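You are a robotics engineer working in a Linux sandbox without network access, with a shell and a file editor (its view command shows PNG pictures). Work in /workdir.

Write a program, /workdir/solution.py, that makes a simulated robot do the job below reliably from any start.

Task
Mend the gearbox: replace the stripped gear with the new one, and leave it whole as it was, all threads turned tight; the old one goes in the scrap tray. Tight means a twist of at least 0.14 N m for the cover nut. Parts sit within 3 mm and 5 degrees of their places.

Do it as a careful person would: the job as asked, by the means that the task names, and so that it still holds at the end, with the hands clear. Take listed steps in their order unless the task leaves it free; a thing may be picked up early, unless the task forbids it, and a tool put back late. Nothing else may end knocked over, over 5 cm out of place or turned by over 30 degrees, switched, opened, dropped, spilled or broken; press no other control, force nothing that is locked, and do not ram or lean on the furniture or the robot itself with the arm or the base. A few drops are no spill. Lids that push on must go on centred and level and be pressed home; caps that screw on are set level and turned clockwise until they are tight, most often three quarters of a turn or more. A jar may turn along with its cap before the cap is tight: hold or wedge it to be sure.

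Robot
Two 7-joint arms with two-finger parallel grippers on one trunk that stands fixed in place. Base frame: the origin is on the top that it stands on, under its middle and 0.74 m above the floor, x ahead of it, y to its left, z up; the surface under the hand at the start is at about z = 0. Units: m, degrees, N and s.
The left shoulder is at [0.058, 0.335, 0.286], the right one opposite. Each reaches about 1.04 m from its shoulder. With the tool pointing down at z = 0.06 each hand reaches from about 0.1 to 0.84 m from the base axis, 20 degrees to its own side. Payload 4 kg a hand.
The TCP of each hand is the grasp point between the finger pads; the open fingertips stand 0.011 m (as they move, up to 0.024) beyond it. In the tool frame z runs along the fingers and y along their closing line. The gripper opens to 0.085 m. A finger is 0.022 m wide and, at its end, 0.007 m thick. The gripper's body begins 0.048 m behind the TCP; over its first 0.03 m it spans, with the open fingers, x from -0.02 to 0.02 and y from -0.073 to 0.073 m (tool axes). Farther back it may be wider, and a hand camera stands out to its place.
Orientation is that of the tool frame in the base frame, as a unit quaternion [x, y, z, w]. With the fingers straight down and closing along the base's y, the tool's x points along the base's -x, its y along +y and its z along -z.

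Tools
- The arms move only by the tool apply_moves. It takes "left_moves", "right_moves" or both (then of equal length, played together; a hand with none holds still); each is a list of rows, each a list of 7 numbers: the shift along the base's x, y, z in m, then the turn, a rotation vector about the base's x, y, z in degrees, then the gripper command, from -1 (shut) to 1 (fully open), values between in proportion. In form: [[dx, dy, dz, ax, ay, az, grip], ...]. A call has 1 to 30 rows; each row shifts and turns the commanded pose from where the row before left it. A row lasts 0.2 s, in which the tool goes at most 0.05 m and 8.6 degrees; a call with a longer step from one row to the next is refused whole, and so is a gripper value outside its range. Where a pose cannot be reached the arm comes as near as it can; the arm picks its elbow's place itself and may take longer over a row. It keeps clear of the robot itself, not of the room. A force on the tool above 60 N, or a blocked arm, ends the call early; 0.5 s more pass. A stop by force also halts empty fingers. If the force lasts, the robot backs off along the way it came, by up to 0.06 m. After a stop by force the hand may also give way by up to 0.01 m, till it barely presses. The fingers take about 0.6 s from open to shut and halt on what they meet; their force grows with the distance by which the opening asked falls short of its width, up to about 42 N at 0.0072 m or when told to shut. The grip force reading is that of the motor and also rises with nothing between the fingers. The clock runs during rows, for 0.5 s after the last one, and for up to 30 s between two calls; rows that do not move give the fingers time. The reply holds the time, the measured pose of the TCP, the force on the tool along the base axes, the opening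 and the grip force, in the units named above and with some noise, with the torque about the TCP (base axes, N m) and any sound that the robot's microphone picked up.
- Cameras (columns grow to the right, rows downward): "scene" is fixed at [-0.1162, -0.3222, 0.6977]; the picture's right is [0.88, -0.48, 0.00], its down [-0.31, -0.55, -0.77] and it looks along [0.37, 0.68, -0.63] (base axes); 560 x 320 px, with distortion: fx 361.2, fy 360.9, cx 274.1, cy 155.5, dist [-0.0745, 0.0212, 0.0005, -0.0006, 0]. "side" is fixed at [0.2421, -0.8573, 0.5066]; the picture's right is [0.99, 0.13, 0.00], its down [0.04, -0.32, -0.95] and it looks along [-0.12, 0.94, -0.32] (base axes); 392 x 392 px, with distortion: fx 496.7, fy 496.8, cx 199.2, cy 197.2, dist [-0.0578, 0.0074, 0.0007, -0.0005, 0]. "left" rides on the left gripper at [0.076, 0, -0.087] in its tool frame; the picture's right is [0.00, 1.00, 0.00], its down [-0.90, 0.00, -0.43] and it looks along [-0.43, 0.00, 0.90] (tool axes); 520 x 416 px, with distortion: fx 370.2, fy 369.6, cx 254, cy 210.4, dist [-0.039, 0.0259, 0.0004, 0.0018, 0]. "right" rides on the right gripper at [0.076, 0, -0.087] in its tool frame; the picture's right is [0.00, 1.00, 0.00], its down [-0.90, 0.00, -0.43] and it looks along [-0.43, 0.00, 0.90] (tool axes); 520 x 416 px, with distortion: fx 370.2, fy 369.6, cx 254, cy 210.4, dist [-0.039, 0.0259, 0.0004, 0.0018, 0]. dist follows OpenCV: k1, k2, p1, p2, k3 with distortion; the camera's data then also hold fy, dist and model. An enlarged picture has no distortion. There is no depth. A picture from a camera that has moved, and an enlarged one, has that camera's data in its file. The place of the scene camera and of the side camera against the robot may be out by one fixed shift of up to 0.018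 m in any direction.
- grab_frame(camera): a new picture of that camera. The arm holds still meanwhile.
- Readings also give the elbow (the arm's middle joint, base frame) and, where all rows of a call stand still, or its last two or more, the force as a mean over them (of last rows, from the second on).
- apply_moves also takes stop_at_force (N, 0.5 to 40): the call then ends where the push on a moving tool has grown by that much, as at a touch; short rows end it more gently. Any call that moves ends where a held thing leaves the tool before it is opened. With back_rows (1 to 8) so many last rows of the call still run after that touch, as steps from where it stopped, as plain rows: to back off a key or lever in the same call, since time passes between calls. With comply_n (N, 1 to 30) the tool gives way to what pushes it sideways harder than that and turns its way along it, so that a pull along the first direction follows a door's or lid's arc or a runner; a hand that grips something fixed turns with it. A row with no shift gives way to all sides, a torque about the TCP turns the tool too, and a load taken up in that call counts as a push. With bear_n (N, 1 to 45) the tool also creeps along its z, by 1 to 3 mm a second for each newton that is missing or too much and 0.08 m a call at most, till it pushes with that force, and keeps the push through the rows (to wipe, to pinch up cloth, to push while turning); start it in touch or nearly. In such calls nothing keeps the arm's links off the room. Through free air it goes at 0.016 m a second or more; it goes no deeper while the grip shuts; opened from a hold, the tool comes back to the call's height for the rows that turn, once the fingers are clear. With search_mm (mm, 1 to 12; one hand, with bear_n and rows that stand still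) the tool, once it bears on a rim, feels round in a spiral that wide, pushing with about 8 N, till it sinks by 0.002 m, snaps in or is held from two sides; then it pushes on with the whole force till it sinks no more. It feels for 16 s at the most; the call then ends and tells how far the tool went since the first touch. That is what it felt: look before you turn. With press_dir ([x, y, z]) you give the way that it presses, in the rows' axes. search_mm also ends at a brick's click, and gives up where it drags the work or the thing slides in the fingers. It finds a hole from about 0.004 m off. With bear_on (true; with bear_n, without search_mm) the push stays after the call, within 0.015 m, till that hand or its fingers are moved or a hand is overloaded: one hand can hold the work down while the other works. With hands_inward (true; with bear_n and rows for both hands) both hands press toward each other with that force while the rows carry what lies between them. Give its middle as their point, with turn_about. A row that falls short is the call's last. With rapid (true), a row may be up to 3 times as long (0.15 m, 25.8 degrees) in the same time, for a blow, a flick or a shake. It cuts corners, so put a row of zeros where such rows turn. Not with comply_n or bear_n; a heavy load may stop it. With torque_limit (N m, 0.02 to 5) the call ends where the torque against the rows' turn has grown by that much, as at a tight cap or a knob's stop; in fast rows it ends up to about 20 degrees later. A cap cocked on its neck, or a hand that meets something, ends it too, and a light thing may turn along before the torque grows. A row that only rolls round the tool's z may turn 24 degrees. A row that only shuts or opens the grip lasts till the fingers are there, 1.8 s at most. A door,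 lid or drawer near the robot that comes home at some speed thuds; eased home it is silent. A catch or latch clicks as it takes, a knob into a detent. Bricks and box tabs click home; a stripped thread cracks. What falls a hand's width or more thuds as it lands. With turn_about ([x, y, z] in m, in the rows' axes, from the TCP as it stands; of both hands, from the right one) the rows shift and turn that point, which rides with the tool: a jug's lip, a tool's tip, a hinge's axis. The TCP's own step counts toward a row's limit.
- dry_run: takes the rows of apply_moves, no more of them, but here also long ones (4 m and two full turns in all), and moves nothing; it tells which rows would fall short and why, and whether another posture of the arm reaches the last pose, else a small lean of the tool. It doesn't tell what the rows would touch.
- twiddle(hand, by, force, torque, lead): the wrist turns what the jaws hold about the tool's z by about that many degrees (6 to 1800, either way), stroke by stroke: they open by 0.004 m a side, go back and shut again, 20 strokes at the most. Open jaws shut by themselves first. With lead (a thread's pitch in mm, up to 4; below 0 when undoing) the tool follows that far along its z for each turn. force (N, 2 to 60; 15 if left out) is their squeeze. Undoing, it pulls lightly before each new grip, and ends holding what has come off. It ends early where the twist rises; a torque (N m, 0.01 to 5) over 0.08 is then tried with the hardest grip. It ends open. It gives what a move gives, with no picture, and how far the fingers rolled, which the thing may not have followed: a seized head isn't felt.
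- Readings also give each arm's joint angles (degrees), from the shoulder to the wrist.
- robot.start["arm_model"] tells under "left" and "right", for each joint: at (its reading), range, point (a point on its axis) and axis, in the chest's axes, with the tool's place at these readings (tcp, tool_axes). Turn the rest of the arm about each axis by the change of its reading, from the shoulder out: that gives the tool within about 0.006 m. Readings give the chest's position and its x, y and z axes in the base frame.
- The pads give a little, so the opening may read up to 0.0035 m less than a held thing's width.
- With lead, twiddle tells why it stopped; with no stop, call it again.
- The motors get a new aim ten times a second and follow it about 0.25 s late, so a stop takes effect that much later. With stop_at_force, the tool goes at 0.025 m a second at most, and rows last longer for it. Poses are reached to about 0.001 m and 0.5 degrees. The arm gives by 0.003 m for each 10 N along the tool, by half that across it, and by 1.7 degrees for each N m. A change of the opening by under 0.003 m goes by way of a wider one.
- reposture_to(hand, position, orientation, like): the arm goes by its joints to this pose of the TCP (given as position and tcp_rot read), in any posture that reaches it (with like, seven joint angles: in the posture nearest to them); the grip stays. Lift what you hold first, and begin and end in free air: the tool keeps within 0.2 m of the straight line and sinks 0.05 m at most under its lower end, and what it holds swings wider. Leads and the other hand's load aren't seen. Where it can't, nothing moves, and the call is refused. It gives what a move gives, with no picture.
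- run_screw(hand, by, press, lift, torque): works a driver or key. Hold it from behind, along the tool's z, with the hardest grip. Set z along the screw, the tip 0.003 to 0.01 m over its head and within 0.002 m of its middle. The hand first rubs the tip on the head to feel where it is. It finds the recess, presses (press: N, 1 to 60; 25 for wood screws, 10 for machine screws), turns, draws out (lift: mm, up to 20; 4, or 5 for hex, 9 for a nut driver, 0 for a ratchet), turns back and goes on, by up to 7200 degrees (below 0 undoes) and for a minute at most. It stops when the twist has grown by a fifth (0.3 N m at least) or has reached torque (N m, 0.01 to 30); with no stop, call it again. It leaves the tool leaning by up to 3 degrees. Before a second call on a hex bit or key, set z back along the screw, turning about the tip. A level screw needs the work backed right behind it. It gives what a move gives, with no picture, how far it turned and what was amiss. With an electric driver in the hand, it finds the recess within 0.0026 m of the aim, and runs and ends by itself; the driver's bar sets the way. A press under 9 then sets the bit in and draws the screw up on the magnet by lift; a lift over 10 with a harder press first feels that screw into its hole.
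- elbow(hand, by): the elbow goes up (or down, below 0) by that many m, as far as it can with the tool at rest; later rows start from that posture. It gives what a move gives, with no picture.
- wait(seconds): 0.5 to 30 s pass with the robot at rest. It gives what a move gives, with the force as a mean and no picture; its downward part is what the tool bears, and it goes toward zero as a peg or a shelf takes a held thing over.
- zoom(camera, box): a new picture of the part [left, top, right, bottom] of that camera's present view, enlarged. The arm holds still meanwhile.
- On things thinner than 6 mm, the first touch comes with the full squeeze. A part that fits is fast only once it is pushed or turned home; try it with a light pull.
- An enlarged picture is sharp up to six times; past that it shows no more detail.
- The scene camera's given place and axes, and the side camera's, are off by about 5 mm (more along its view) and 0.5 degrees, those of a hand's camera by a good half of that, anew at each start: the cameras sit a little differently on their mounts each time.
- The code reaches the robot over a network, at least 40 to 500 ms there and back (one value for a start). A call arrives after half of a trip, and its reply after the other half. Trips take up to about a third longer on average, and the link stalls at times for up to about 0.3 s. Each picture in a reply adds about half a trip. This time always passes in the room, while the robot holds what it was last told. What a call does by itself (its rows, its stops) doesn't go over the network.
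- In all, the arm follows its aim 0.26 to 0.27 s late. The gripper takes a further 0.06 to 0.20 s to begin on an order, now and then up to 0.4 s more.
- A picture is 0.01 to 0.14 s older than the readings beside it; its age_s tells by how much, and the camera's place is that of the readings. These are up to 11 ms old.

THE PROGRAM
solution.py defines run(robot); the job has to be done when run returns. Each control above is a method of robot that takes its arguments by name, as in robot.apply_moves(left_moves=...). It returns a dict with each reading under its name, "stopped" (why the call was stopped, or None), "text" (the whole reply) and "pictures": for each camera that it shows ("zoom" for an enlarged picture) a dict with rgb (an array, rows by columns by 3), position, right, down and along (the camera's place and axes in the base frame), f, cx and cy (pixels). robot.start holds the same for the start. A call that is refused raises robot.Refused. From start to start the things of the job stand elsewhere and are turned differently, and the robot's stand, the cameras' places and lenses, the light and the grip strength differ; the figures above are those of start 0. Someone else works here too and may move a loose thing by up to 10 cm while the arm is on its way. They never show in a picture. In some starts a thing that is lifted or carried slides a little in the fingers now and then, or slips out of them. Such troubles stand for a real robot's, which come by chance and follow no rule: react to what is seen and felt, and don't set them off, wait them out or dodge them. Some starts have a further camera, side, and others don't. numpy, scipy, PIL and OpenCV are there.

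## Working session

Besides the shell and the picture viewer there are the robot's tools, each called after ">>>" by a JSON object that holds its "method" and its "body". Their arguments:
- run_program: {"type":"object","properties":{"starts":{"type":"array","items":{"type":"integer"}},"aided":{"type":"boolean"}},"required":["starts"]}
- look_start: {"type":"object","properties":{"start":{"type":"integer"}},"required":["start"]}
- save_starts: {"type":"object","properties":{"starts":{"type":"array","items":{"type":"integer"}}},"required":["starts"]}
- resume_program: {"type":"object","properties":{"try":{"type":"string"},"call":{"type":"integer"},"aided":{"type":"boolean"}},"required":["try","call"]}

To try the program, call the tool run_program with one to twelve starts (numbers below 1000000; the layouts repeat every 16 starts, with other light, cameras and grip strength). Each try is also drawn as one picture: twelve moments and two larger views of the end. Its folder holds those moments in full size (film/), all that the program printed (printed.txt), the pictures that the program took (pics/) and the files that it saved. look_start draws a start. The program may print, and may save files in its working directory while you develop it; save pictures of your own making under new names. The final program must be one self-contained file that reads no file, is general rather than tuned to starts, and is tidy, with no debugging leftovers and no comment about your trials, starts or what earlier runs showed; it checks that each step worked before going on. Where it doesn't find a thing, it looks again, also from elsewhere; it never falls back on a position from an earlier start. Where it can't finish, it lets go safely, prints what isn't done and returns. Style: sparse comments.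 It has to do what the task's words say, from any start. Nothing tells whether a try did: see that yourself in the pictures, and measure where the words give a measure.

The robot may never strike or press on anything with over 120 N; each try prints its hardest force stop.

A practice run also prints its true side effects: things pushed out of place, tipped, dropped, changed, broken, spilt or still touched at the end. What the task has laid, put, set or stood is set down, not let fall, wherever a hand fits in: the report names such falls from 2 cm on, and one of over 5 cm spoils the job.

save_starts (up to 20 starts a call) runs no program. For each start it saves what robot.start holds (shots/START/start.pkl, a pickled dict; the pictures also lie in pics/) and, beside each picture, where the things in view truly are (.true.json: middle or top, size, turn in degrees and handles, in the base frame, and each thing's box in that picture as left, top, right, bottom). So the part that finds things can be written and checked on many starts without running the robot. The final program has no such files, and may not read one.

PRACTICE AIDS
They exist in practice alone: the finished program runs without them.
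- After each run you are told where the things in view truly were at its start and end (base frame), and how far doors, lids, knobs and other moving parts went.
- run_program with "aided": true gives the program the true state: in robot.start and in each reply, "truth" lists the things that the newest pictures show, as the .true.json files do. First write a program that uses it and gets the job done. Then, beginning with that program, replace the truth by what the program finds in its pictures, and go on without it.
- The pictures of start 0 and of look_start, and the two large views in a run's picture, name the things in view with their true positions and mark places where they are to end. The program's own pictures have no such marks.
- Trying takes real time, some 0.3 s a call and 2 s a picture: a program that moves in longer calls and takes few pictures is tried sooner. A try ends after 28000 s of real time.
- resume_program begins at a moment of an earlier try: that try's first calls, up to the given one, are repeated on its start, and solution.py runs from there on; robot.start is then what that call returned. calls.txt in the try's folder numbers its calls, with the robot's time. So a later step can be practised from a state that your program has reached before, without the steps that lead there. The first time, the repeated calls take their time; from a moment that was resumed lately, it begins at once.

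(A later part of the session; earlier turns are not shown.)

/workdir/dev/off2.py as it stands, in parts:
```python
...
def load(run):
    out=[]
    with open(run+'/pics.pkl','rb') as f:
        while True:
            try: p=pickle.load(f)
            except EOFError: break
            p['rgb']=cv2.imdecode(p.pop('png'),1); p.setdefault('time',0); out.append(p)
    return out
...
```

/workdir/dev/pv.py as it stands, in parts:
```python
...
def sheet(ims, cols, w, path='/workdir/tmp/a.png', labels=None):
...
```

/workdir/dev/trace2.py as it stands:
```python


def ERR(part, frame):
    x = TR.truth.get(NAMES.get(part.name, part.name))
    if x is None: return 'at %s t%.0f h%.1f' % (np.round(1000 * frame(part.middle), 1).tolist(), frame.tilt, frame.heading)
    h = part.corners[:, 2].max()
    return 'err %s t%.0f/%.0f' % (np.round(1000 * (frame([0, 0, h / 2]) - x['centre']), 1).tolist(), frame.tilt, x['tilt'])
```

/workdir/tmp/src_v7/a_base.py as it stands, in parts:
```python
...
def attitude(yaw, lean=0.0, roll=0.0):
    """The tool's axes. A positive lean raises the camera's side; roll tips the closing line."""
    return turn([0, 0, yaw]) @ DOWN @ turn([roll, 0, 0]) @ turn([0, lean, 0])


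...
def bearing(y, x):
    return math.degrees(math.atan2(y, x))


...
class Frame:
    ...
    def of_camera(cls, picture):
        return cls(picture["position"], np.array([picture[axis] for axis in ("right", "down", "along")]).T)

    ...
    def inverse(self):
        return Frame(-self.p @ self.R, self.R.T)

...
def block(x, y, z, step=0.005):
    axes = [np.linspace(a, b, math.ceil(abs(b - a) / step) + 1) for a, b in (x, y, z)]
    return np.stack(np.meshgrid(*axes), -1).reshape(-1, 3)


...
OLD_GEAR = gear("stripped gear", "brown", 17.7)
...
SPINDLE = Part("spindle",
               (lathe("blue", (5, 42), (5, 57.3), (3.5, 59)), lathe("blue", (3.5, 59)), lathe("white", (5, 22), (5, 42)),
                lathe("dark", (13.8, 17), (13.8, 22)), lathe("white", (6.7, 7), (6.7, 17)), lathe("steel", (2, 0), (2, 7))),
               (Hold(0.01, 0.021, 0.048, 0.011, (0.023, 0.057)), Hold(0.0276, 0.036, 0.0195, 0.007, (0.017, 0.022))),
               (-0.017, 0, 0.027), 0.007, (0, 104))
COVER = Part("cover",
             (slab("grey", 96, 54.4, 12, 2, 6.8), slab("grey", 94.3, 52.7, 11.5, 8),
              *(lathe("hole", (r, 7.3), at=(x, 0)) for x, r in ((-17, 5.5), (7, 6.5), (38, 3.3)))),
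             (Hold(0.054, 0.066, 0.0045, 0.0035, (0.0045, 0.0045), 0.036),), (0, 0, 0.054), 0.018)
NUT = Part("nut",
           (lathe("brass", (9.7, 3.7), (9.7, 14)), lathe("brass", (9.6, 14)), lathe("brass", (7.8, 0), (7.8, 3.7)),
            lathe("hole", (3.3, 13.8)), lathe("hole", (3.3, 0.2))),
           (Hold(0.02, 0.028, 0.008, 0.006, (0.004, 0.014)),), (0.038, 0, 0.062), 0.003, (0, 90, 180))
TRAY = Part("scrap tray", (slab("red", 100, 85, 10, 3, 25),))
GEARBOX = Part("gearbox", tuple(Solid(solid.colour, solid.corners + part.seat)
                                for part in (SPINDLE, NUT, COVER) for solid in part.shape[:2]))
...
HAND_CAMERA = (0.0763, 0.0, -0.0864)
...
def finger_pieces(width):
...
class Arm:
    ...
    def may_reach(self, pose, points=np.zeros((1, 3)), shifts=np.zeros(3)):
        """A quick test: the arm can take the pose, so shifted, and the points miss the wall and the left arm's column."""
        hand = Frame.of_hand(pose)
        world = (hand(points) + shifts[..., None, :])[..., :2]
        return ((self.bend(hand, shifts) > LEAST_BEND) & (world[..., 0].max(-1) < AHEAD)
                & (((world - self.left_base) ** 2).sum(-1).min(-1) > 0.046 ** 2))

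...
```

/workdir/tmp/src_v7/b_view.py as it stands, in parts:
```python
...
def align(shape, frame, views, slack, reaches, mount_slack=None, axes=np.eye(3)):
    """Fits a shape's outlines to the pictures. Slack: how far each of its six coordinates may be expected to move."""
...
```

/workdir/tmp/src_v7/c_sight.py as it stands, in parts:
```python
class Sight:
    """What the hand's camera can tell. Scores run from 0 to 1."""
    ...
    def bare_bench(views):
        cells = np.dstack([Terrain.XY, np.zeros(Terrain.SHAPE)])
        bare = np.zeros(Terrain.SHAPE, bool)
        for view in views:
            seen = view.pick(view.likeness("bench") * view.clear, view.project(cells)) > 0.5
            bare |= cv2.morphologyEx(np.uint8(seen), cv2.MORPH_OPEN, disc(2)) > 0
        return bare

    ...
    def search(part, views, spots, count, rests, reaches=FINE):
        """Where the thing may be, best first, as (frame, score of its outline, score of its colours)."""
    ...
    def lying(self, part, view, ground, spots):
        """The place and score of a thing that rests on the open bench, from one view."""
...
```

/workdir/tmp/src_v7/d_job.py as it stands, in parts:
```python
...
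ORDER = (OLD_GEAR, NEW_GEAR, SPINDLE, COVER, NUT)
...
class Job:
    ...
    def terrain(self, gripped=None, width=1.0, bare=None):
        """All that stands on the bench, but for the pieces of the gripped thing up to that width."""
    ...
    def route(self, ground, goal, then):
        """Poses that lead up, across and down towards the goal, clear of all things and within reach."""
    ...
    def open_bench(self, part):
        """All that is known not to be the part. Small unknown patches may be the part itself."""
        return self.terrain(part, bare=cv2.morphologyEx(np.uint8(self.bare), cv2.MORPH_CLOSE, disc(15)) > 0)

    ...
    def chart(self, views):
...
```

```bash
cd /workdir && cat > dev/pp.py <<'E'
# pp.py run cols w from to : sheet of the pictures a (clean) try took
import sys, glob, json, cv2, numpy as np
exec(open('/workdir/dev/pv.py').read().split("if __name__")[0])
run,cols,w,a,b=sys.argv[1],*map(int,sys.argv[2:6])
fs=sorted(glob.glob(f'/workdir/runs/{run}/pics/*.png'),key=lambda f:int(f.split('/')[-1].split('_')[0]))
fs=[f for f in fs if a<=int(f.split('/')[-1].split('_')[0])<=b]
sheet([cv2.imread(f)[...,::-1] for f in fs],cols,w,labels=[f.split('/')[-1][:-4] for f in fs]); print(len(fs))
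E
for s in 124 127 132 135; do echo $s; ls runs/058_start$s/pics/*.png | xargs -n1 basename | sed 's/.png//; s/_zoom/z/; s/_right/r/' | sort -n | tr '\n' ' '; echo; done; cat runs/058_start124/pics/025_zoom.json; cat dev/st.py
```

```text
124
000_left 000_scene 000_side 000r 009r 013r 017r 022r 025z 029z 034z 038z 041z 126z 136z 143z 149z 155z 165z 169z 175z 198r 210r 226r 230r 234r 238r 242r 246r 248z 250z 253z 257z 264z 267r 270r 274r 277r 280r 282z 284z 287z 295z 303r 308r 313r 317r 319z 322z 325z 329z 334z 339r 341z 343z 346z 350z 355z 360r 363r 367r 371r 374r 376z 379z 382z 386z 391z 394r 398r 402r 405r 408r 410z 412z 415z 418z 423z 426r 428z 430z 433z 437z 442z 447r 450r 454r 458r 461r 463z 465z 469z 473z 478z 482r 484z 486z 489z 493z 499z 
127
000_left 000_scene 000_side 000r 009r 013r 017r 022r 026z 029z 034z 038z 041z 127z 133z 141z 148z 155r 158r 161r 166r 168z 170z 173z 176z 181z 187r 189z 192z 195z 198z 202z 206r 209r 213r 217r 222r 224z 226z 229z 232z 237z 241r 244r 247r 251r 254r 257r 261r 265r 269r 271z 273z 276z 279z 284z 287r 289z 291z 294z 298z 301z 
132
000_left 000_scene 000_side 000r 009r 013r 017r 021r 024z 028z 032z 036z 039z 130r 133r 136z 138z 141z 145z 152z 170r 173r 175z 177z 180z 183z 187z 193z 200z 206z 216z 220r 223r 225z 227z 230z 233z 238z 243z 248z 255z 261z 266z 272z 277z 278z 290z 294z 299z 305z 306z 316z 320z 326z 333z 345z 349z 355z 360z 371z 376z 381z 388z 401z 408z 413z 426z 436z 440z 451z 455z 460z 469r 472r 474z 476z 479z 482z 485z 491z 497z 504z 509z 514r 519r 521z 523z 526z 529z 533z 536r 539r 541z 543z 546z 549z 553z 557r 560r 562z 564z 568z 571z 574z 585z 589z 596z 605z 609r 613r 615z 617z 620z 624z 627z 634z 639z 645z 654z 660r 664r 666z 668z 672z 677z 680z 685z 689z 696z 702z 706r 711r 713z 715z 718z 721z 725z 738z 748z 755z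 764z 768r 771r 773z 775z 778z 781z 785z 788r 791r 793z 796z 799z 802z 806z 809r 812r 814z 816z 819z 822z 825z 831z 837r 841r 843z 846z 849z 853z 856z 862z 868r 871r 873z 875z 878z 882z 885z 891z 898r 901r 903z 905z 908z 912z 915z 921z 927r 930r 932z 934z 937z 941z 944z 951z 957r 960r 962z 964z 967z 971z 974z 980z 986r 989r 991z 993z 996z 1000z 1003z 1010z 1016r 1019r 1021z 1023z 1026z 1029z 1032z 1038z 1044r 1047r 1049z 1051z 1054z 1057z 1060z 1067z 1073r 1076r 1078z 1080z 1083z 1086z 1089z 1095z 
135
000_left 000_scene 000_side 000r 009r 013r 017r 021r 024z 028z 032z 036z 039z 134z 144z 151z 158z 165r 168r 171r 175r 177z 179z 182z 185z 191z 194r 196z 198z 201z 206z 209z 212r 215r 220r 223r 226r 230r 233r 236r 239r 241z 244z 247z 251z 256z 260r 262z 264z 267z 270z 275z 282r 286r 289r 292r 294z 297z 300z 303z 307z 310r 313r 318r 321r 324r 326z 328z 331z 334z 339z 346z 355z 360z 369z 373z 379z 385z 386z 411r 418r 420z 422z 425z 428z 432z 439z 444z 450z 460z 464r 467r 469z 471z 474z 477z 483z 488z 495z 500z 501z 512z 515z 521z 526z 533z 554z 559z 567z 576z 581r 584r 586z 588z 591z 594z 597z 606z 611z 619z 628z 632r 635r 637z 639z 642z 645z 649z 655z 663z 670z 679z 683r 688r 691z 693z 696z 700z 703z 709z 715z 727z 736z 758r 763r 765z 767z 771z 778z 782z 788z 793z 801z 810z 814r 817r 819z 821z 824z 827z 830z 836z 841z 848z 857z 861r 864r 866z 868z 871z 874z 879z 884z 892z 899z 908z 914r 917r 919z 921z 924z 928z 932z 938z 943z 949z 957z 961r 964r 966z 968z 971z 974z 978z 983z 987z 994z 1003z 1007r 1010r 1012z 1014z 1017z 1021z 1024z 1029z 1035z 1042z 1052z 1059r 1062r 1064z 1066z 1069z 1072z 1077z 1082z 1090z 1097z 1104z 1109r 1112r 1114z 1116z 1119z 1122z 1125z 1131z 1136z 1142z 1151z 1155r 1158r 1160z 1162z 1165z 1168z 1172z 1183z 1188z 1195z 1203z 1217r 1252r 1254z 1256z 1276z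 1288z 1293z 1303z 1307z 1311z 1315z 1319z 1328z 1338z 1348z 1357z 1366z 1375z 1384z 1388z 1392z 1402z 1413z 1423z 
{"position": [0.1602, 0.2653, 0.2255], "right": [1.0, -0.0053, 0.0046], "down": [-0.0068, -0.9032, 0.4292], "along": [0.0019, -0.4292, -0.9032], "f": 614.6, "cx": 270.8, "cy": 236.5, "age_s": 0.103}exec(open('/workdir/dev/t11.py').read().rsplit("\nif __name__",1)[0])
PARTS={p.name:p for p in ORDER+(TRAY,)}
def state(run,name,upto=10**9):
    """Job state at the last inspection of the named part."""
    job,tr=job_for(run); pics=[p for p in load(run) if p['n']<=upto]; s=job.sight; part=PARTS[name]
    ins=[p for p in pics if p['tag']=='inspect '+name]; grp=ins[-3:]; tr=grp[-1]['truth']
    for p in pics:
        if p['tag'].startswith(('around','tour')): job.bare|=s.bare_bench(s.views([shot(p)]))
    job.places={TRAY:job.places[TRAY]}
    for q in ORDER:
        x=tr[NAMES.get(q.name,q.name)]; h=q.corners[:,2].max()
        if q is not part and x['tilt']<8: job.register(q,Frame.upright(np.array(x['centre'])-h/2*UP,x['yaw']+180))
    views=s.views([shot(p) for p in grp]); point=np.array(tr[name]['centre'])
    spots=block(*zip(point[:2]-0.05,point[:2]+0.05),(max(0.004,point[2]-0.035),point[2]+0.035),0.004)
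    found=s.search(part,views,spots,3,False); best=max(found[0],s.resting(part,views,found[0][0],0),key=lambda f:f[1])
    TR.truth=tr; print(run,name,round(best[1],2),ERR(part,best[0]),np.round(best[0](part.middle),3))
    job.register(part,best[0])
    return dict(run=run,part=name,bare=job.bare,box=(job.box.p,job.box.R),places={k.name:(v.p,v.R) for k,v in job.places.items()})
def job_of(st):
    n=int(st['run'].split('start')[1])%16
    class R: start=pickle.load(open('/workdir/shots/%d/start.pkl'%n,'rb'))
    job=Job(R); job.bare=st['bare'].copy(); job.box=Frame(*st['box']); job.places={PARTS[k]:Frame(*v) for k,v in st['places'].items()}
    job.arm.reply=dict(R.start); job.arm.reply['right_tcp_rot']=Rotation.from_matrix(attitude(-240)).as_quat(); job.arm.reply['right_joint angles']=[0]*6+[-140]
    job.arm.reply['right_position']=[0.19,0.12,0.14]; job.arm.reply['right_grip_width']=0.03
    job.arm.reaches=lambda poses: all(job.arm.may_reach(p) for p in poses[1:])
    def go(goal,then=(),ground=None): return job.route(ground or job.terrain(),np.array(goal,float),then) is not None
    def grip(w): job.arm.reply['right_grip_width']=w
    job.go=go; job.arm.grip=grip
    return job
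if __name__=='__main__':
    out=[state('runs/035_start%d'%n,name) for n,name in ((16,'stripped gear'),(21,'stripped gear'),(27,'nut'),(29,'spindle'),(31,'cover'),(36,'nut'),(41,'cover'))]
    pickle.dump(out,open('tmp/states.pkl','wb'))
```

```bash
cd /workdir && python3 dev/pp.py 058_start124 5 320 143 280
```

```text
24
```

View /workdir/tmp/a.png

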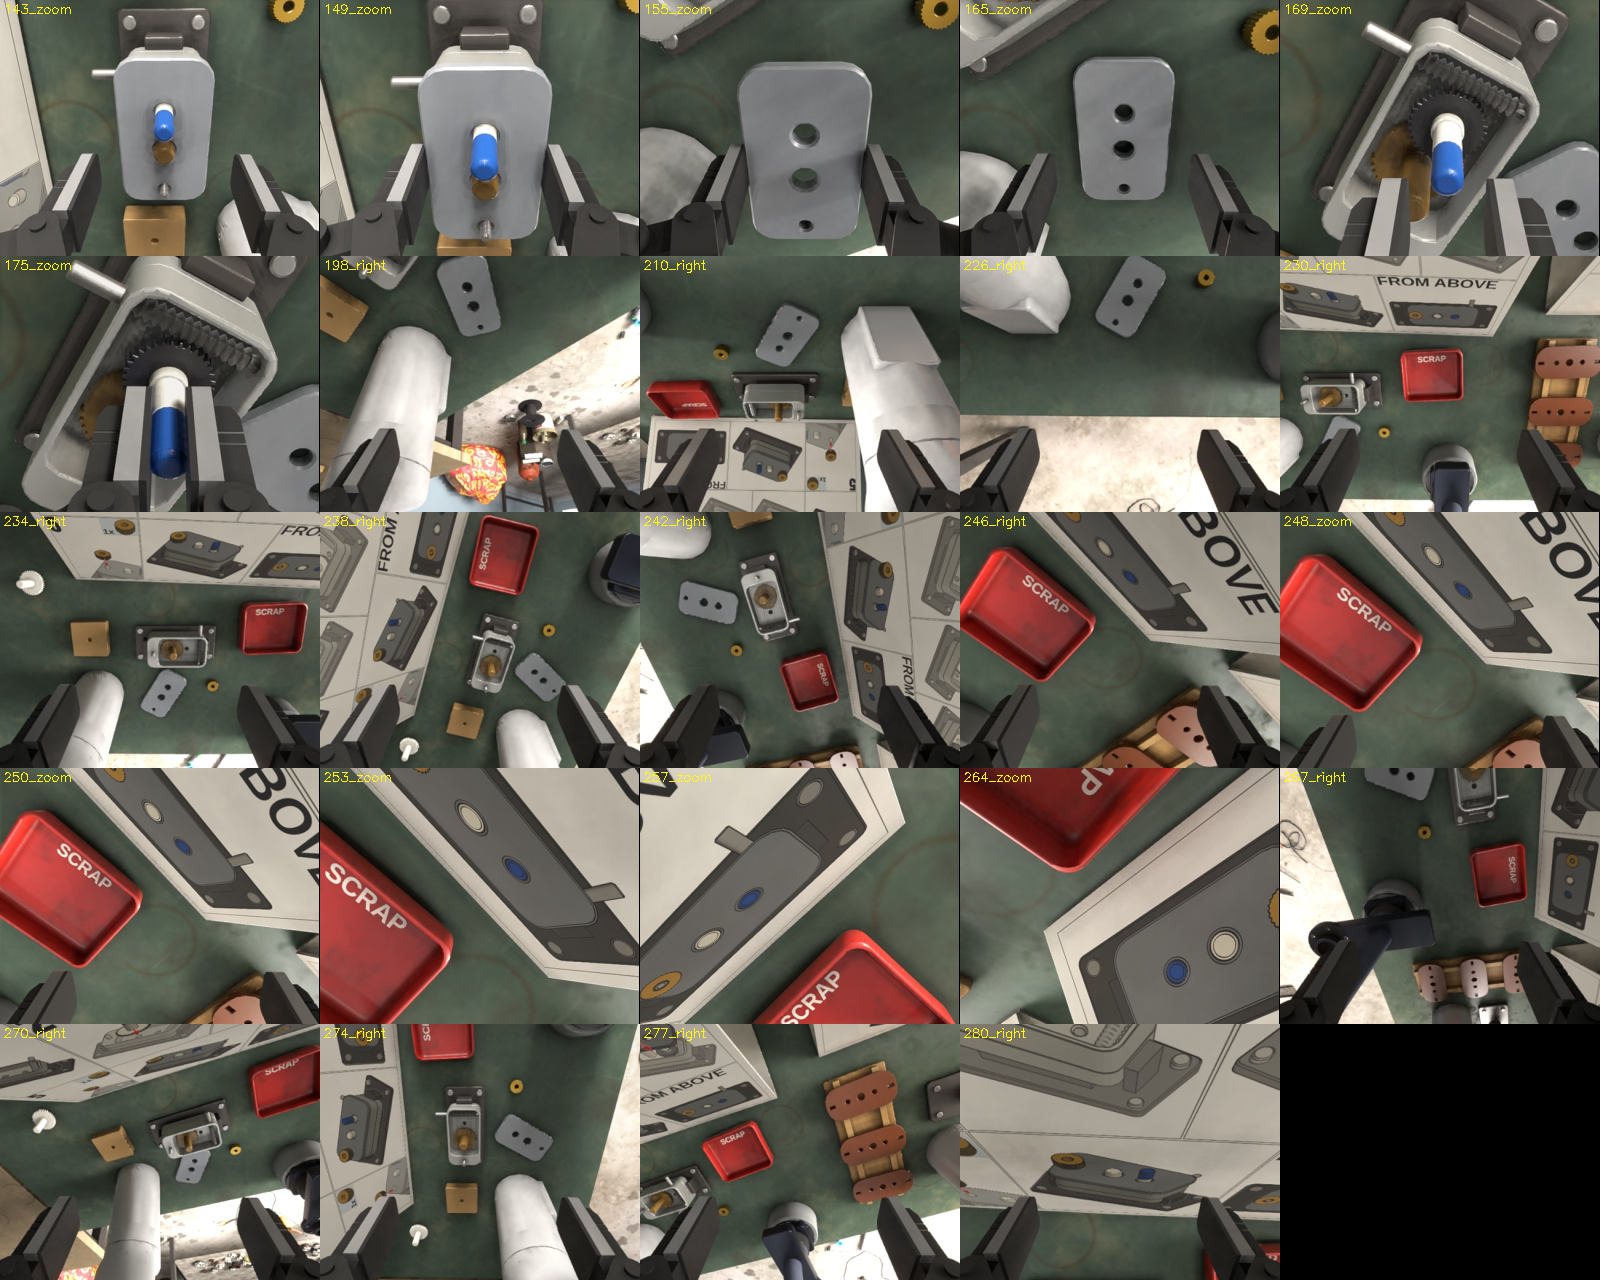

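```bash
cd /workdir && python3 dev/pp.py 058_start127 5 320 141 202; sed -n 128,150p runs/058_start127/calls.txt | tr '\n' ';'
```

```text
17
128 265.0 s grab_frame;129 266.0 s dry_run;130 269.4 s apply_moves;131 269.7 s grab_frame;132 275.2 s reposture_to;133 275.7 s dry_run;134 277.6 s apply_moves;135 277.9 s grab_frame;136 279.3 s wait;137 279.6 s zoom;138 282.1 s wait;139 282.4 s zoom;140 283.0 s dry_run;141 284.2 s apply_moves;142 284.5 s zoom;143 285.0 s dry_run;144 288.4 s apply_moves;145 288.7 s zoom;146 289.2 s dry_run;147 292.2 s apply_moves;148 295.6 s apply_moves;149 295.9 s zoom;150 298.0 s dry_run;
```

View /workdir/tmp/a.png

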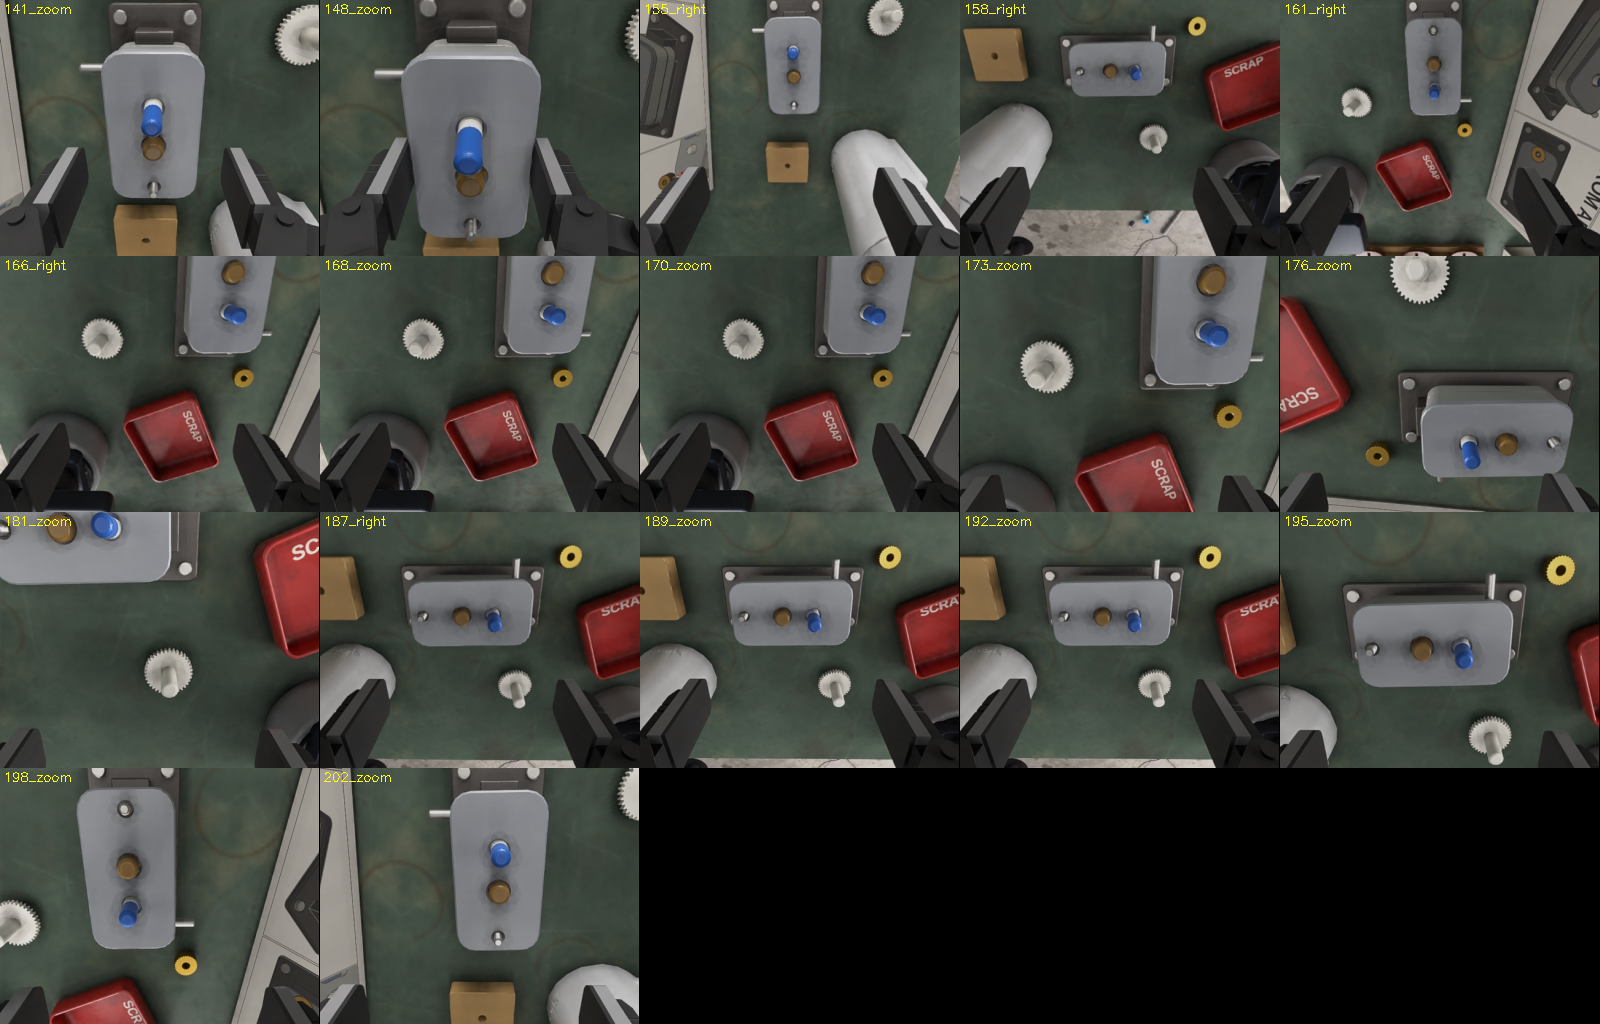

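```bash
cd /workdir && cat dev/t11.py; cat dev/off.py | head -60; cat runs/058_start127/pics/155_right.json; echo; cat runs/058_start127/pics/000_right.json; cat dev/x2.py; cat dev/x8.py
```

```text
exec(open('/workdir/dev/off2.py').read())
import os
def job_for(run):
    pics=load(run); s=sight_for(pics,run); n=int(run.split('start')[1])%16
    class R: start=pickle.load(open('/workdir/shots/%d/start.pkl'%n,'rb'))
    job=Job(R); job.sight=s
    first=[]
    for p in pics:
        if p['tag']!='tour': break
        first.append(p)
    tr=dict(pics[len(first)+2]['truth'])
    job.bare=s.bare_bench(s.views([shot(p) for p in first]))
    c=tr['cover']; job.box=Frame.upright([c['centre'][0],c['centre'][1],0],90)
    job.bare|=Terrain.inside(job.box,np.add(BASE_SIZE,0.008))
    t=tr['tray']; job.register(TRAY,Frame.upright([*t['centre'][:2],0],t['yaw']))
    g=tr['new gear']; job.register(NEW_GEAR,Frame([*g['centre'][:2],0]))
    job.arm.reply=dict(R.start); job.arm.reply['right_tcp_rot']=Rotation.from_matrix(attitude(-240)).as_quat(); job.arm.reply['right_joint angles']=[0]*6+[-140]
    job.arm.reply['right_position']=[0.19,0.12,0.14]
    return job,tr
def rest_frame(part,xy,tilt,az):
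    R=turn([0,0,az])@turn([0,tilt,0]); a=R@part.shape[0].corners.mean(0)
    return Frame([xy[0]-a[0],xy[1]-a[1],-(part.corners@R[2]).min()],R)
if __name__=='__main__':
    rng=np.random.default_rng(1); res={112:[]}
    for run in sorted(glob.glob('/workdir/runs/032_start*')):
        job,tr=job_for(run); home=job.places.pop(NEW_GEAR).p; 
        job.bare|=Terrain.within(home,0.03)
        if home[1]>0.36: job.bare|=(Terrain.XY[...,1]>tr['gearbox leaflet']['centre'][1]+0.215)&(Terrain.XY[...,1]<0.6)&(Terrain.XY[...,0]>0.12)
        job.go=lambda *a,**k: True; job.arm.grip=lambda w: None
        for tilt in res:
            k=0
            while k<12:
                a=rng.uniform(0,2*np.pi); xy=home[:2]+rng.uniform(0.03,0.1)*np.array([np.cos(a),np.sin(a)])
                f=rest_frame(NEW_GEAR,xy,tilt,rng.uniform(0,360)); job.places.pop(NEW_GEAR,None)
                if job.terrain().gap(f(NEW_GEAR.corners)*[1,1,0],0.002)<0: continue
                k+=1; job.places[NEW_GEAR]=f
                try: pose=job.approach(NEW_GEAR)[1]; res[tilt].append(1)
                except NoWay: res[tilt].append(0); print(run[-2:],tilt,np.round(xy,3),round(bearing(f.R[1,2],f.R[0,2])),end=' | ')
    print(); print({k:np.mean(v) for k,v in res.items()})
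import sys, time, pickle; sys.path.insert(0,'/workdir/dev')
from pv import load, rgb, sheet
src=''.join(open('/workdir/dev/'+f).read() for f in ('base.py','shapes.py','view.py'))
exec(src)
def pic(p):
    q={k:p[k] for k in p if k not in('png','truth')}; q['rgb']=rgb(p); return q
def hand(p): return Frame(p['tcp'],Rotation.from_quat(p['quat']).as_matrix())
class Run:
    def __init__(s,name,cal=False):
        s.name=name; s.P=load(name); s.bench=bench_colour([pic(p) for p in s.P if p['tag']=='survey'][:3]); s.mount=np.zeros(6)
        Q=[p for p in s.P if p['tag'] in ('survey','box')]; s.shift=np.mean([p['position']-hand(p)([0.0763,0,-0.0864]) for p in Q],0)
        if cal: s.mount=pickle.load(open('/workdir/tmp/mounts.pkl','rb'))[name]
    def view(s,p): return View(pic(p),hand(p),p['w'],s.bench,s.mount,s.shift)
    def views(s,tag): return [s.view(p) for p in s.P if p['tag']==tag]
def true(p,part):
    x=p['truth'][part.name]
    return Frame(np.array(x['centre'])-UP*part.height/2, turn([0,0,x['yaw']+180]))
def true_box(p):
    x=p['truth']['cover']; return Frame.upright([*x['centre'][:2],0],x['yaw']+180)
def draw(v,shape,frame,im=None,col=(0,255,0),k=1):
    if im is None:
        im=v.rgb.copy(); im[v.clear==0]//=2; im[v.clear==0]+=np.uint8([0,0,50])
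        if k>1: im=cv2.resize(im,None,fx=k,fy=k,interpolation=cv2.INTER_CUBIC)
    for c,pts,n in v.outline(shape,frame):
        for u in v.project(frame(pts)): cv2.circle(im,(int(round((u[0]+.5)*k-.5)),int(round((u[1]+.5)*k-.5))),1,col,-1) if k>1 else im.__setitem__((int(round(u[1])),int(round(u[0]))),col)
    return im
RUNS=['020_start1']+[f'029_start{s}' for s in (0,2,3,4,5,6,7,8,9,10,11,12)]
np.set_printoptions(suppress=True,linewidth=200,precision=2)
DROPS=[f'030_start{s}' for s in (0,3,7,10,13,14,15)]
{"position": [0.1611, 0.1429, 0.297], "right": [-1.0, -0.0053, 0.0004], "down": [-0.0046, 0.904, 0.4273], "along": [-0.0026, 0.4273, -0.904], "f": 370.2, "cx": 254.0, "cy": 210.4, "fy": 369.6, "dist": [-0.039, 0.0259, 0.0004, 0.0018, 0], "model": "radial", "age_s": 0.038}
{"position": [0.3011, -0.0, 0.3885], "right": [-0.002, 1.0, -0.0001], "down": [0.9026, 0.0018, 0.4305], "along": [0.4305, 0.0008, -0.9026], "f": 370.2, "cx": 254.0, "cy": 210.4, "fy": 369.6, "dist": [-0.039, 0.0259, 0.0004, 0.0018, 0], "model": "radial", "age_s": 0.047}
_bring = Job.bring
DROPS = dict(p=0.2, most=1, parts=None)
def bring(self, ways, above):
    if not hasattr(self, 'rng'):
        self.rng = np.random.default_rng(int(1e4 * sum(TR.start['right_position']) + 1e4 * TR.start['left_position'][1])); self.drops = 0
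    part = self.load
    if self.drops >= DROPS['most'] or self.rng.random() > DROPS['p'] or (DROPS['parts'] and part.name not in DROPS['parts']):
        return _bring(self, ways, above)
    self.drops += 1
    share = self.rng.uniform(0.0, 1.15)
    follow = self.arm.travel
    def cut(poses, step=0.03, **k):
        rows = self.arm.rows_through(poses, step)
        self.arm.travel = follow
        self.arm.play(rows[:max(1, int(share * len(rows)))])
        self.arm.grip(self.hold.width + 0.006); self.arm.wait(0.5); self.arm.grip(0.0)
        note('DROP', part.name, 'share %.2f' % share, self.arm.pose); print('drop', part.name)
        return False
    self.arm.travel = cut
    try: return _bring(self, ways, above)
    finally: self.arm.travel = follow
Job.bring = bring

def work(self):
    self.survey(); arm = self.arm
    rng = np.random.default_rng(int(1e4 * TR.start['right_position'][0] + 1e5 * TR.start['left_position'][0]) + 13)
    for k in range(5):
        t0 = arm.time; troubles = []; dropped = False; state = ''
        for _ in range(9):
            try:
                self.check_load()
                if self.missing: self.find(self.missing[0]); continue
                if NUT not in self.parked: self.park(NUT); continue
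                self.take(COVER)
                if abs(self.slant) > 27: self.park(COVER); continue
                if dropped: break
                off = np.array([rng.uniform(-0.022, 0.022), rng.uniform(-0.04, 0.04), 0.09 + rng.uniform(0.002, 0.012)])
                way = self.ways_to(self.box.p + off)[0]
                pose = self.hold_pose(way[0], way[1] + rng.choice([0, 0, rng.uniform(-5, 25)]))
                if not self.go(pose): print('no go'); continue
                arm.grip(0.062); arm.wait(1); arm.grip(0.07); dropped = True
                c = TR.truth['cover']; state = '%s y%d t%d' % (np.round(1000 * (np.array(c['centre']) - self.box.p)).astype(int), c['yaw'], c['tilt'])
                note('DROP', state); self.lose_load('is dropped')
            except Trouble as trouble:
                note('TROUBLE', trouble); troubles.append(str(trouble)[4:]); self.back_off(trouble)
            except Stuck as trouble:
                troubles.append('STUCK'); dropped = False; break
        if not dropped or self.load is not COVER:
            print(state, 'FAILED', troubles[1:]); return
        print(state, 'ok %.0f s' % (arm.time - t0), troubles[1:])
Job.work = work
```

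```bash
cd /workdir && python3 dev/pp.py 058_start132 6 266 806 898
```

```text
26
```

View /workdir/tmp/a.png

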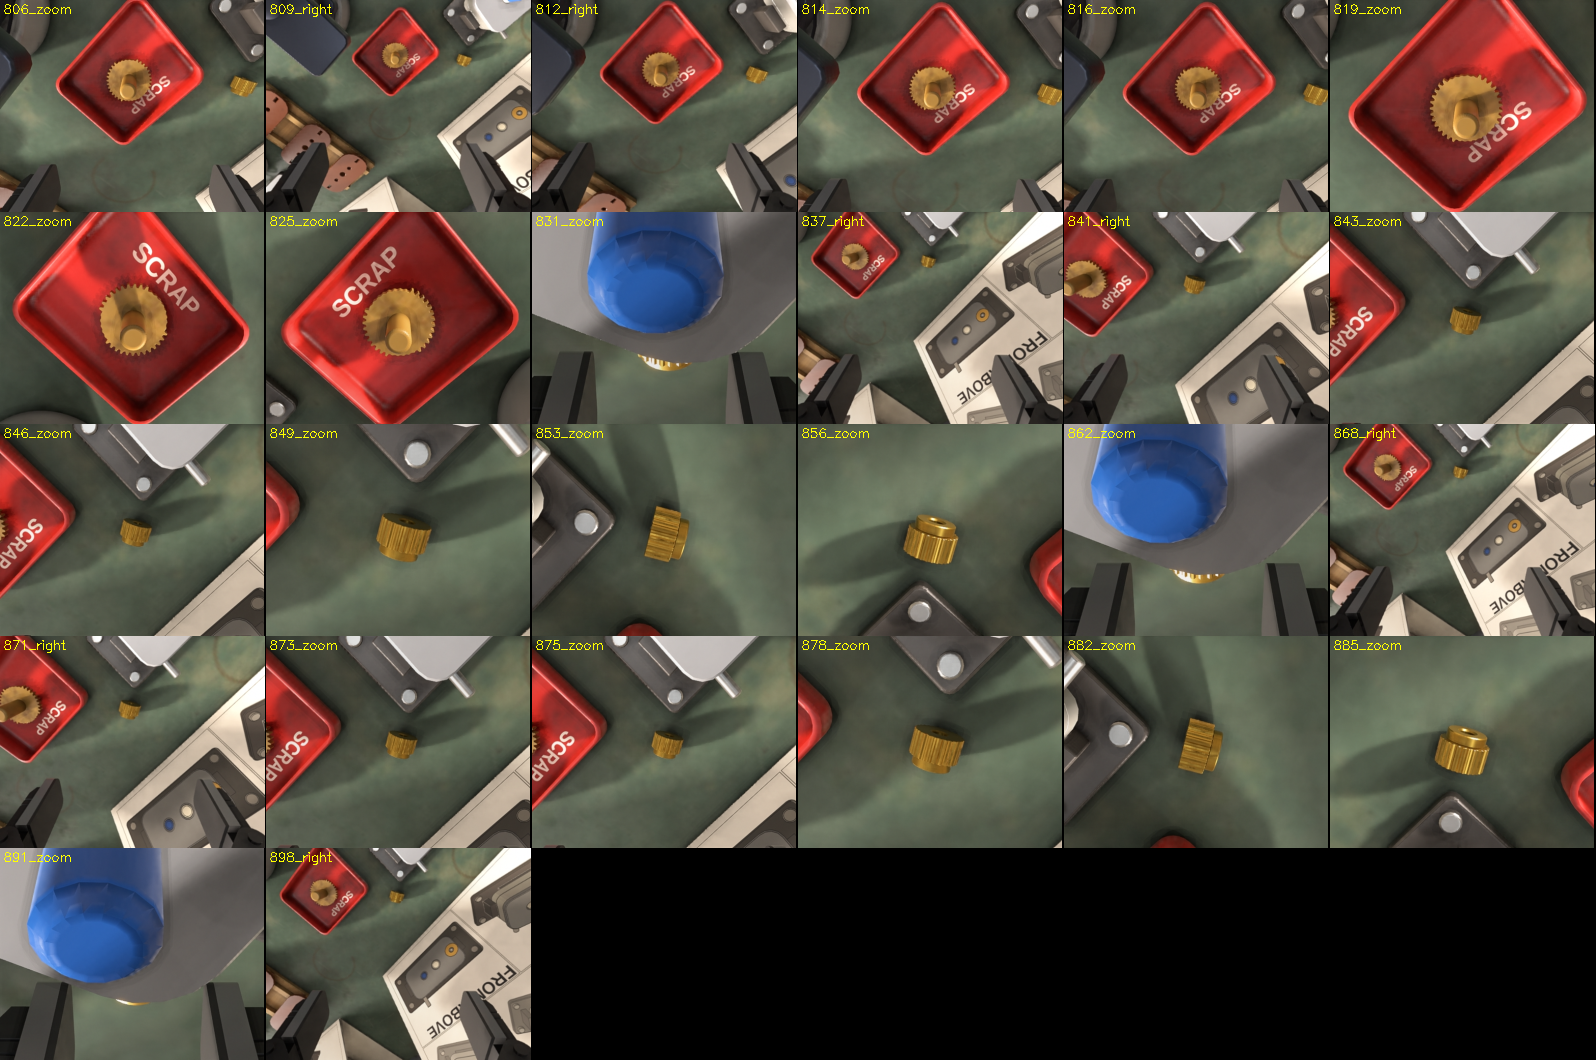

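```bash
cd /workdir && python3 dev/pp.py 058_start135 7 228 554 857
```

```text
59
```

View /workdir/tmp/a.png

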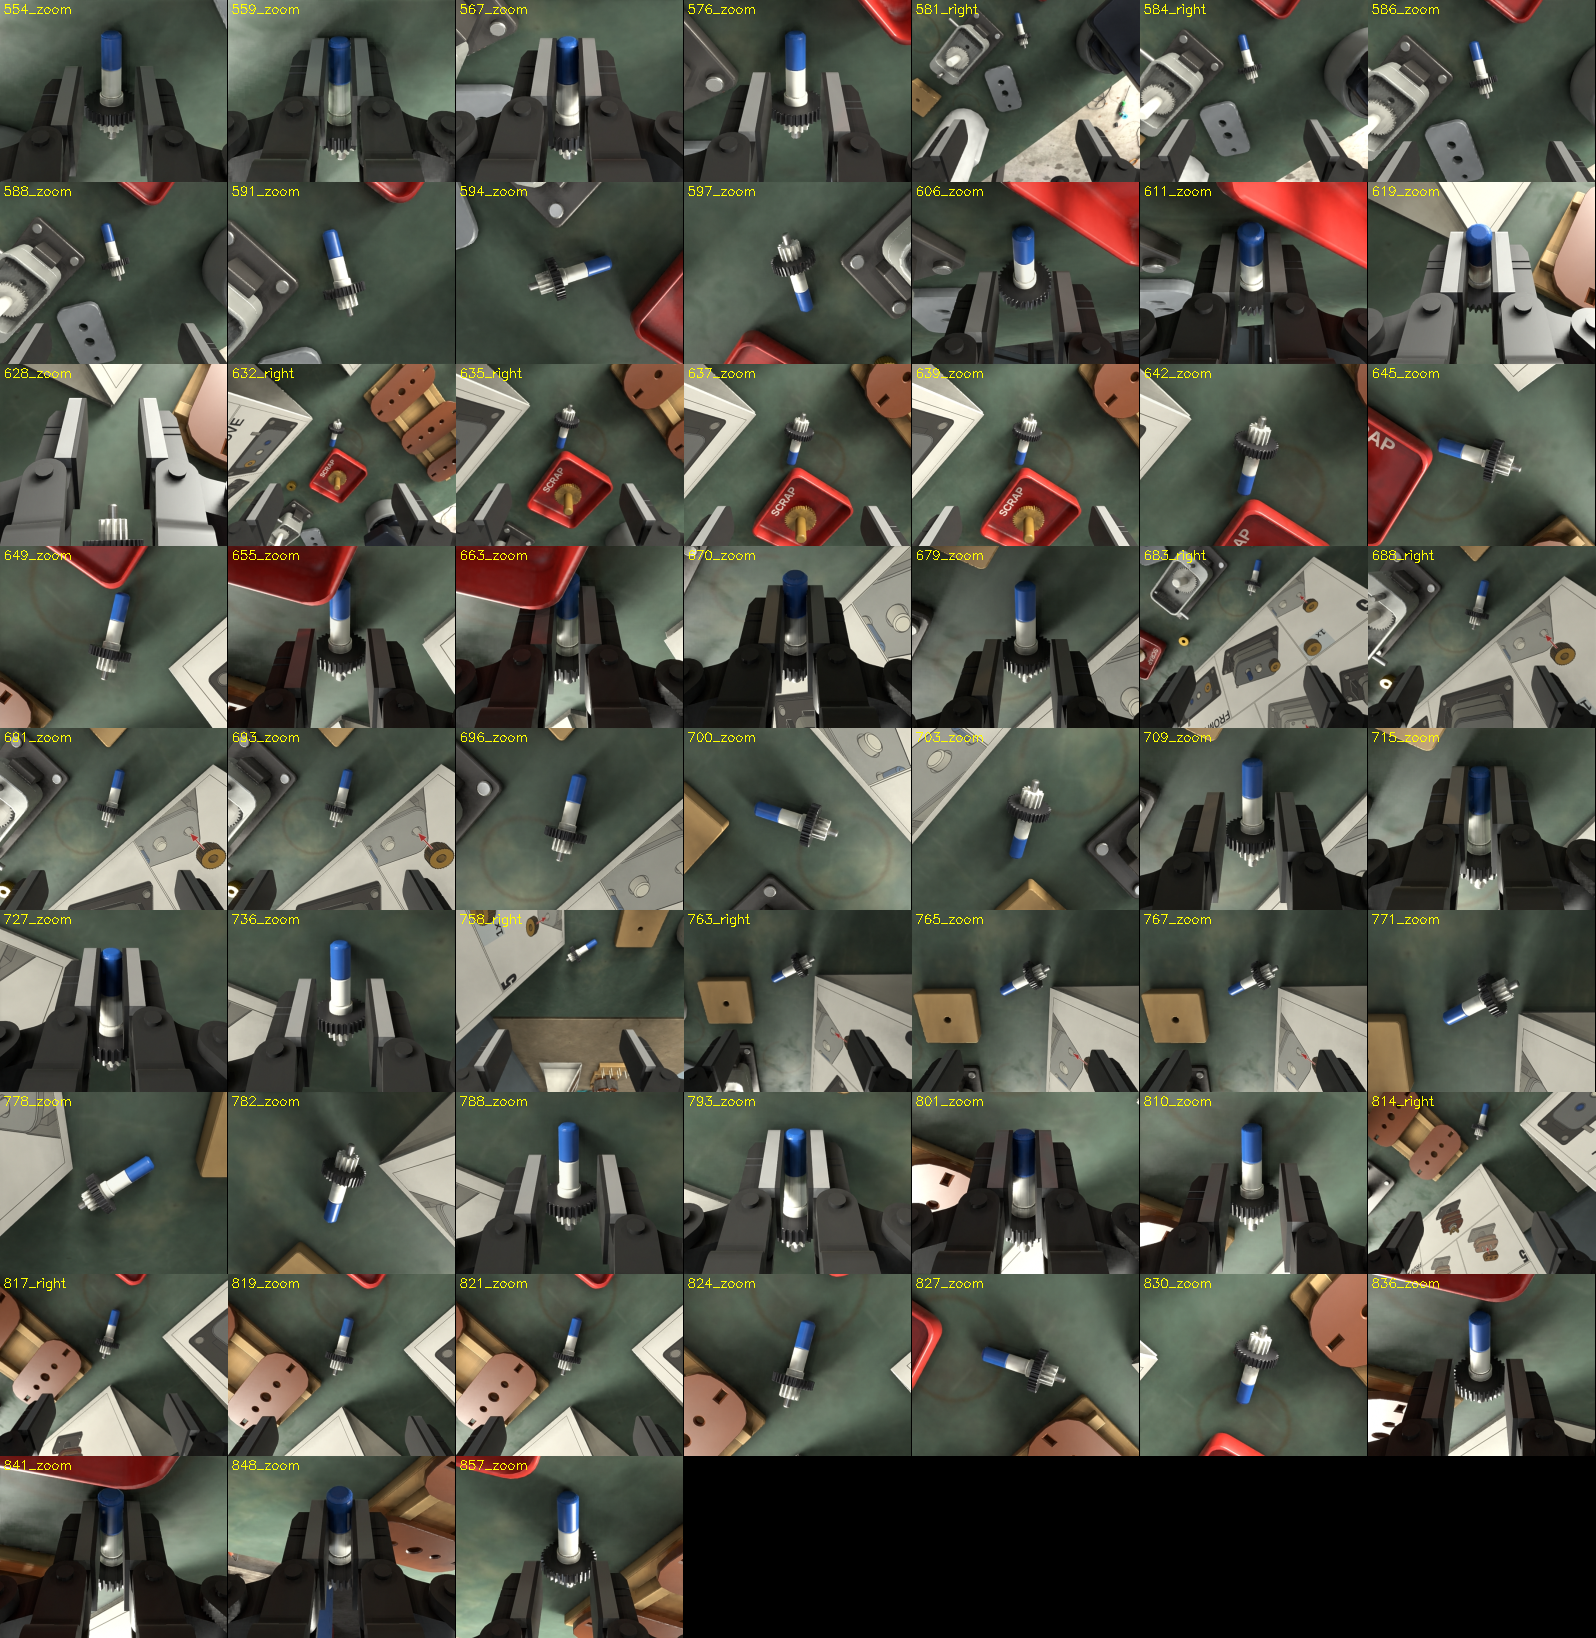

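```bash
cd /workdir && cat dev/off2.py; cat > dev/cl.py <<'E'
# offline state of a clean try, from its pictures
exec(open('/workdir/dev/off2.py').read())
import json, os
PARTS={p.name:p for p in ORDER+(TRAY,)}
class Clean:
    def __init__(s,run):
        s.run=run; n=int(run.split('start')[1])%16
        s.files={int(os.path.basename(f).split('_')[0]):f for f in glob.glob(f'/workdir/runs/{run}/pics/*.png') if '/000_' not in f}
        s.ns=sorted(s.files)
        class R: start=pickle.load(open('/workdir/shots/%d/start.pkl'%n,'rb'))
        s.job=job=Job(R); s.sight=job.sight
        first=[k for k in s.ns[:6] if 'right' in s.files[k]]; box=[k for k in s.ns[len(first):len(first)+5] if k<60]
        views=s.views(first); job.bare=s.sight.bare_bench(views)
        frame=s.sight.search(GEARBOX,views,job.spots(GEARBOX,True),6,(0,),Sight.COARSE)[0][0]
        job.box,score=align(GEARBOX.shape,frame,s.views(box),[0.01,0.01,0,0,0,0.1],(0.008,0.005,0.003,0.002,0.0012),[0.003,0.003,0.004,0.006,0.006,0.006])
        job.places={p:None for p in (OLD_GEAR,SPINDLE,COVER,NUT)}; job.chart(views)
        print('box',job.box.p,job.box.heading,score)
        job.arm.reply=dict(R.start); s.put([0.19,0.12,0.14,-240,0,0]); job.arm.reply['right_grip_width']=0.03
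        job.arm.reaches=lambda poses: all(job.arm.may_reach(p) for p in poses[1:])
        job.go=lambda goal,then=(),ground=None: job.route(ground or job.terrain(),np.array(goal,float),then) is not None
        job.arm.grip=lambda w: job.arm.reply.__setitem__('right_grip_width',w)
    def put(s,pose):
        r=s.job.arm.reply; r['right_tcp_rot']=Rotation.from_matrix(attitude(*pose[3:])).as_quat(); r['right_joint angles']=[0]*6+[pose[3]+100]; r['right_position']=list(pose[:3])
    def shot(s,k,w=0.085):
        p=json.load(open(s.files[k][:-3]+'json')); p['rgb']=cv2.imread(s.files[k])[...,::-1].copy(); p['time']=k*1.0; p['position']=np.array(p['position'])
        hand=Frame.of_camera(p)*Frame(HAND_CAMERA,s.sight.eye.R).inverse()
        return p,hand,[hand(x) for x in finger_pieces(w)]
    def views(s,ks,w=0.085): return s.sight.views([s.shot(k,w) for k in ks])
    def pose(s,k):
        f=s.shot(k)[1]; R=f.R
        return np.r_[f.p,(f.heading+290)%360-290,bearing(R[2,0],-R[2,2]),bearing(-R[2,1],math.hypot(R[0,1],R[1,1]))]
def show(part,f): return '%s t%.0f h%.0f'%(np.round(1000*f(part.middle),1),f.tilt,f.heading)
np.set_printoptions(suppress=True,linewidth=200,precision=3)
E
cat > dev/u1.py <<'E'
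exec(open('/workdir/dev/cl.py').read())
c=Clean('058_start127'); job=c.job; s=c.sight
last=job.places.pop(COVER); job.places[NUT]=Frame([0.201,0.1,0])
views=[]
for k in (155,158,161):
    views+=c.views([k]); job.bare|=s.bare_bench(views[-1:])
    f,sc=s.lying(COVER,views[-1],job.open_bench(COVER),job.spots(COVER,True)); print(k,sc,f and show(COVER,f))
for f,a,b in s.search(COVER,views,job.spots(COVER,False),6,(),Sight.COARSE): print('%.2f %.2f'%(a,b),show(COVER,f))
v=c.views([195,198,202])
point=np.array([0.16,0.19,0.058])
spots=block(*zip(point[:2]-0.05,point[:2]+0.05),(0.023,0.093),0.004)
for f,a,b in s.search(COVER,v,spots,3,()): print('close %.2f %.2f'%(a,b),show(COVER,f))
f,a=align(COVER.shape,last,v,[0.01]*3+[0.3]*3,Sight.FINE); print('seat',a,show(COVER,f))
f,a=align(COVER.shape,last,c.views([141],0.066),[0.01]*3+[0.3]*3,Sight.FINE); print('seat',a,show(COVER,f))
E
python3 dev/u1.py
```

```text
import pickle, sys, glob, time
import numpy as np, cv2
src=''.join(open('/workdir/src/%s.py'%n).read() for n in ('a_base','b_view','c_sight','d_job'))+open('/workdir/dev/trace2.py').read()
class _T: truth={}; tag=''
TR=_T(); NAMES = {'cover nut': 'nut', 'gear cover': 'cover', 'clutch spindle': 'spindle', 'scrap tray': 'tray'}
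def note(*a): print('#',*[np.round(x,4).tolist() if isinstance(x,(np.ndarray,float)) else x for x in a])
exec(compile(src,'src','exec'))
def load(run):
    out=[]
    with open(run+'/pics.pkl','rb') as f:
        while True:
            try: p=pickle.load(f)
            except EOFError: break
            p['rgb']=cv2.imdecode(p.pop('png'),1); p.setdefault('time',0); out.append(p)
    return out
def shot(p):
    hand=Frame(p['tcp'],Rotation.from_quat(p['quat']).as_matrix())
    return p,hand,[hand(x) for x in finger_pieces(p['w'])]
def sight_for(pics,run=None):
    s=Sight.__new__(Sight); s.mount=np.zeros(6); s.shift=np.zeros(3); s.bench=None
    first=[]
    for p in pics:
        if p['tag']!='tour': break
        first.append(p)
    s.views([shot(p) for p in first])
    if run:
        for l in open(run+'/log.txt'):
            if l.startswith('# calibrated'): s.mount[:]=eval(l[l.rindex('['):])
    return s
# chart scrap tray [('0.51 0.63', 'at [131.0, 20.1, 14.0] t0 h-67.3'), ('0.51 0.63', 'at [131.0, 20.1, 14.0] t0 h-67.3')]
# chart new gear [('0.40 0.68', 'at [61.5, 138.2, 24.0] t0 h-91.8'), ('0.14 0.49', 'at [279.6, 134.7, 24.0] t0 h-49.8')]
box [ 0.161  0.188 -0.   ] 90.06255559479423 0.650455892086029
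155 0.07841924831271171 [ 22.9 484.4   5. ] t0 h36
158 0.15112338095903396 [ 90.2 134.4   5. ] t0 h-172
161 0.17138315618038177 [-20.4 -99.4   5. ] t0 h142
0.19 0.67 [112.1 148.7  46. ] t96 h-123
0.19 0.60 [176.1 187.1  52. ] t64 h-104
0.17 0.60 [176.9 187.4  50.3] t66 h-100
0.15 0.67 [103.7 145.8  31.4] t79 h-135
0.15 0.67 [109.  149.7  40.1] t76 h23
0.15 0.67 [109.1 149.7  40.4] t76 h23
close 0.25 0.59 [172.9 188.3  43.2] t100 h-91
close 0.19 0.59 [175.  187.7  80.1] t75 h79
close 0.17 0.59 [173.3 188.5  45.9] t79 h-81
seat 0.6072572469711304 [161.9 188.1  59.9] t1 h91
seat 0.6100035309791565 [161.1 186.9  59.7] t1 h90
```

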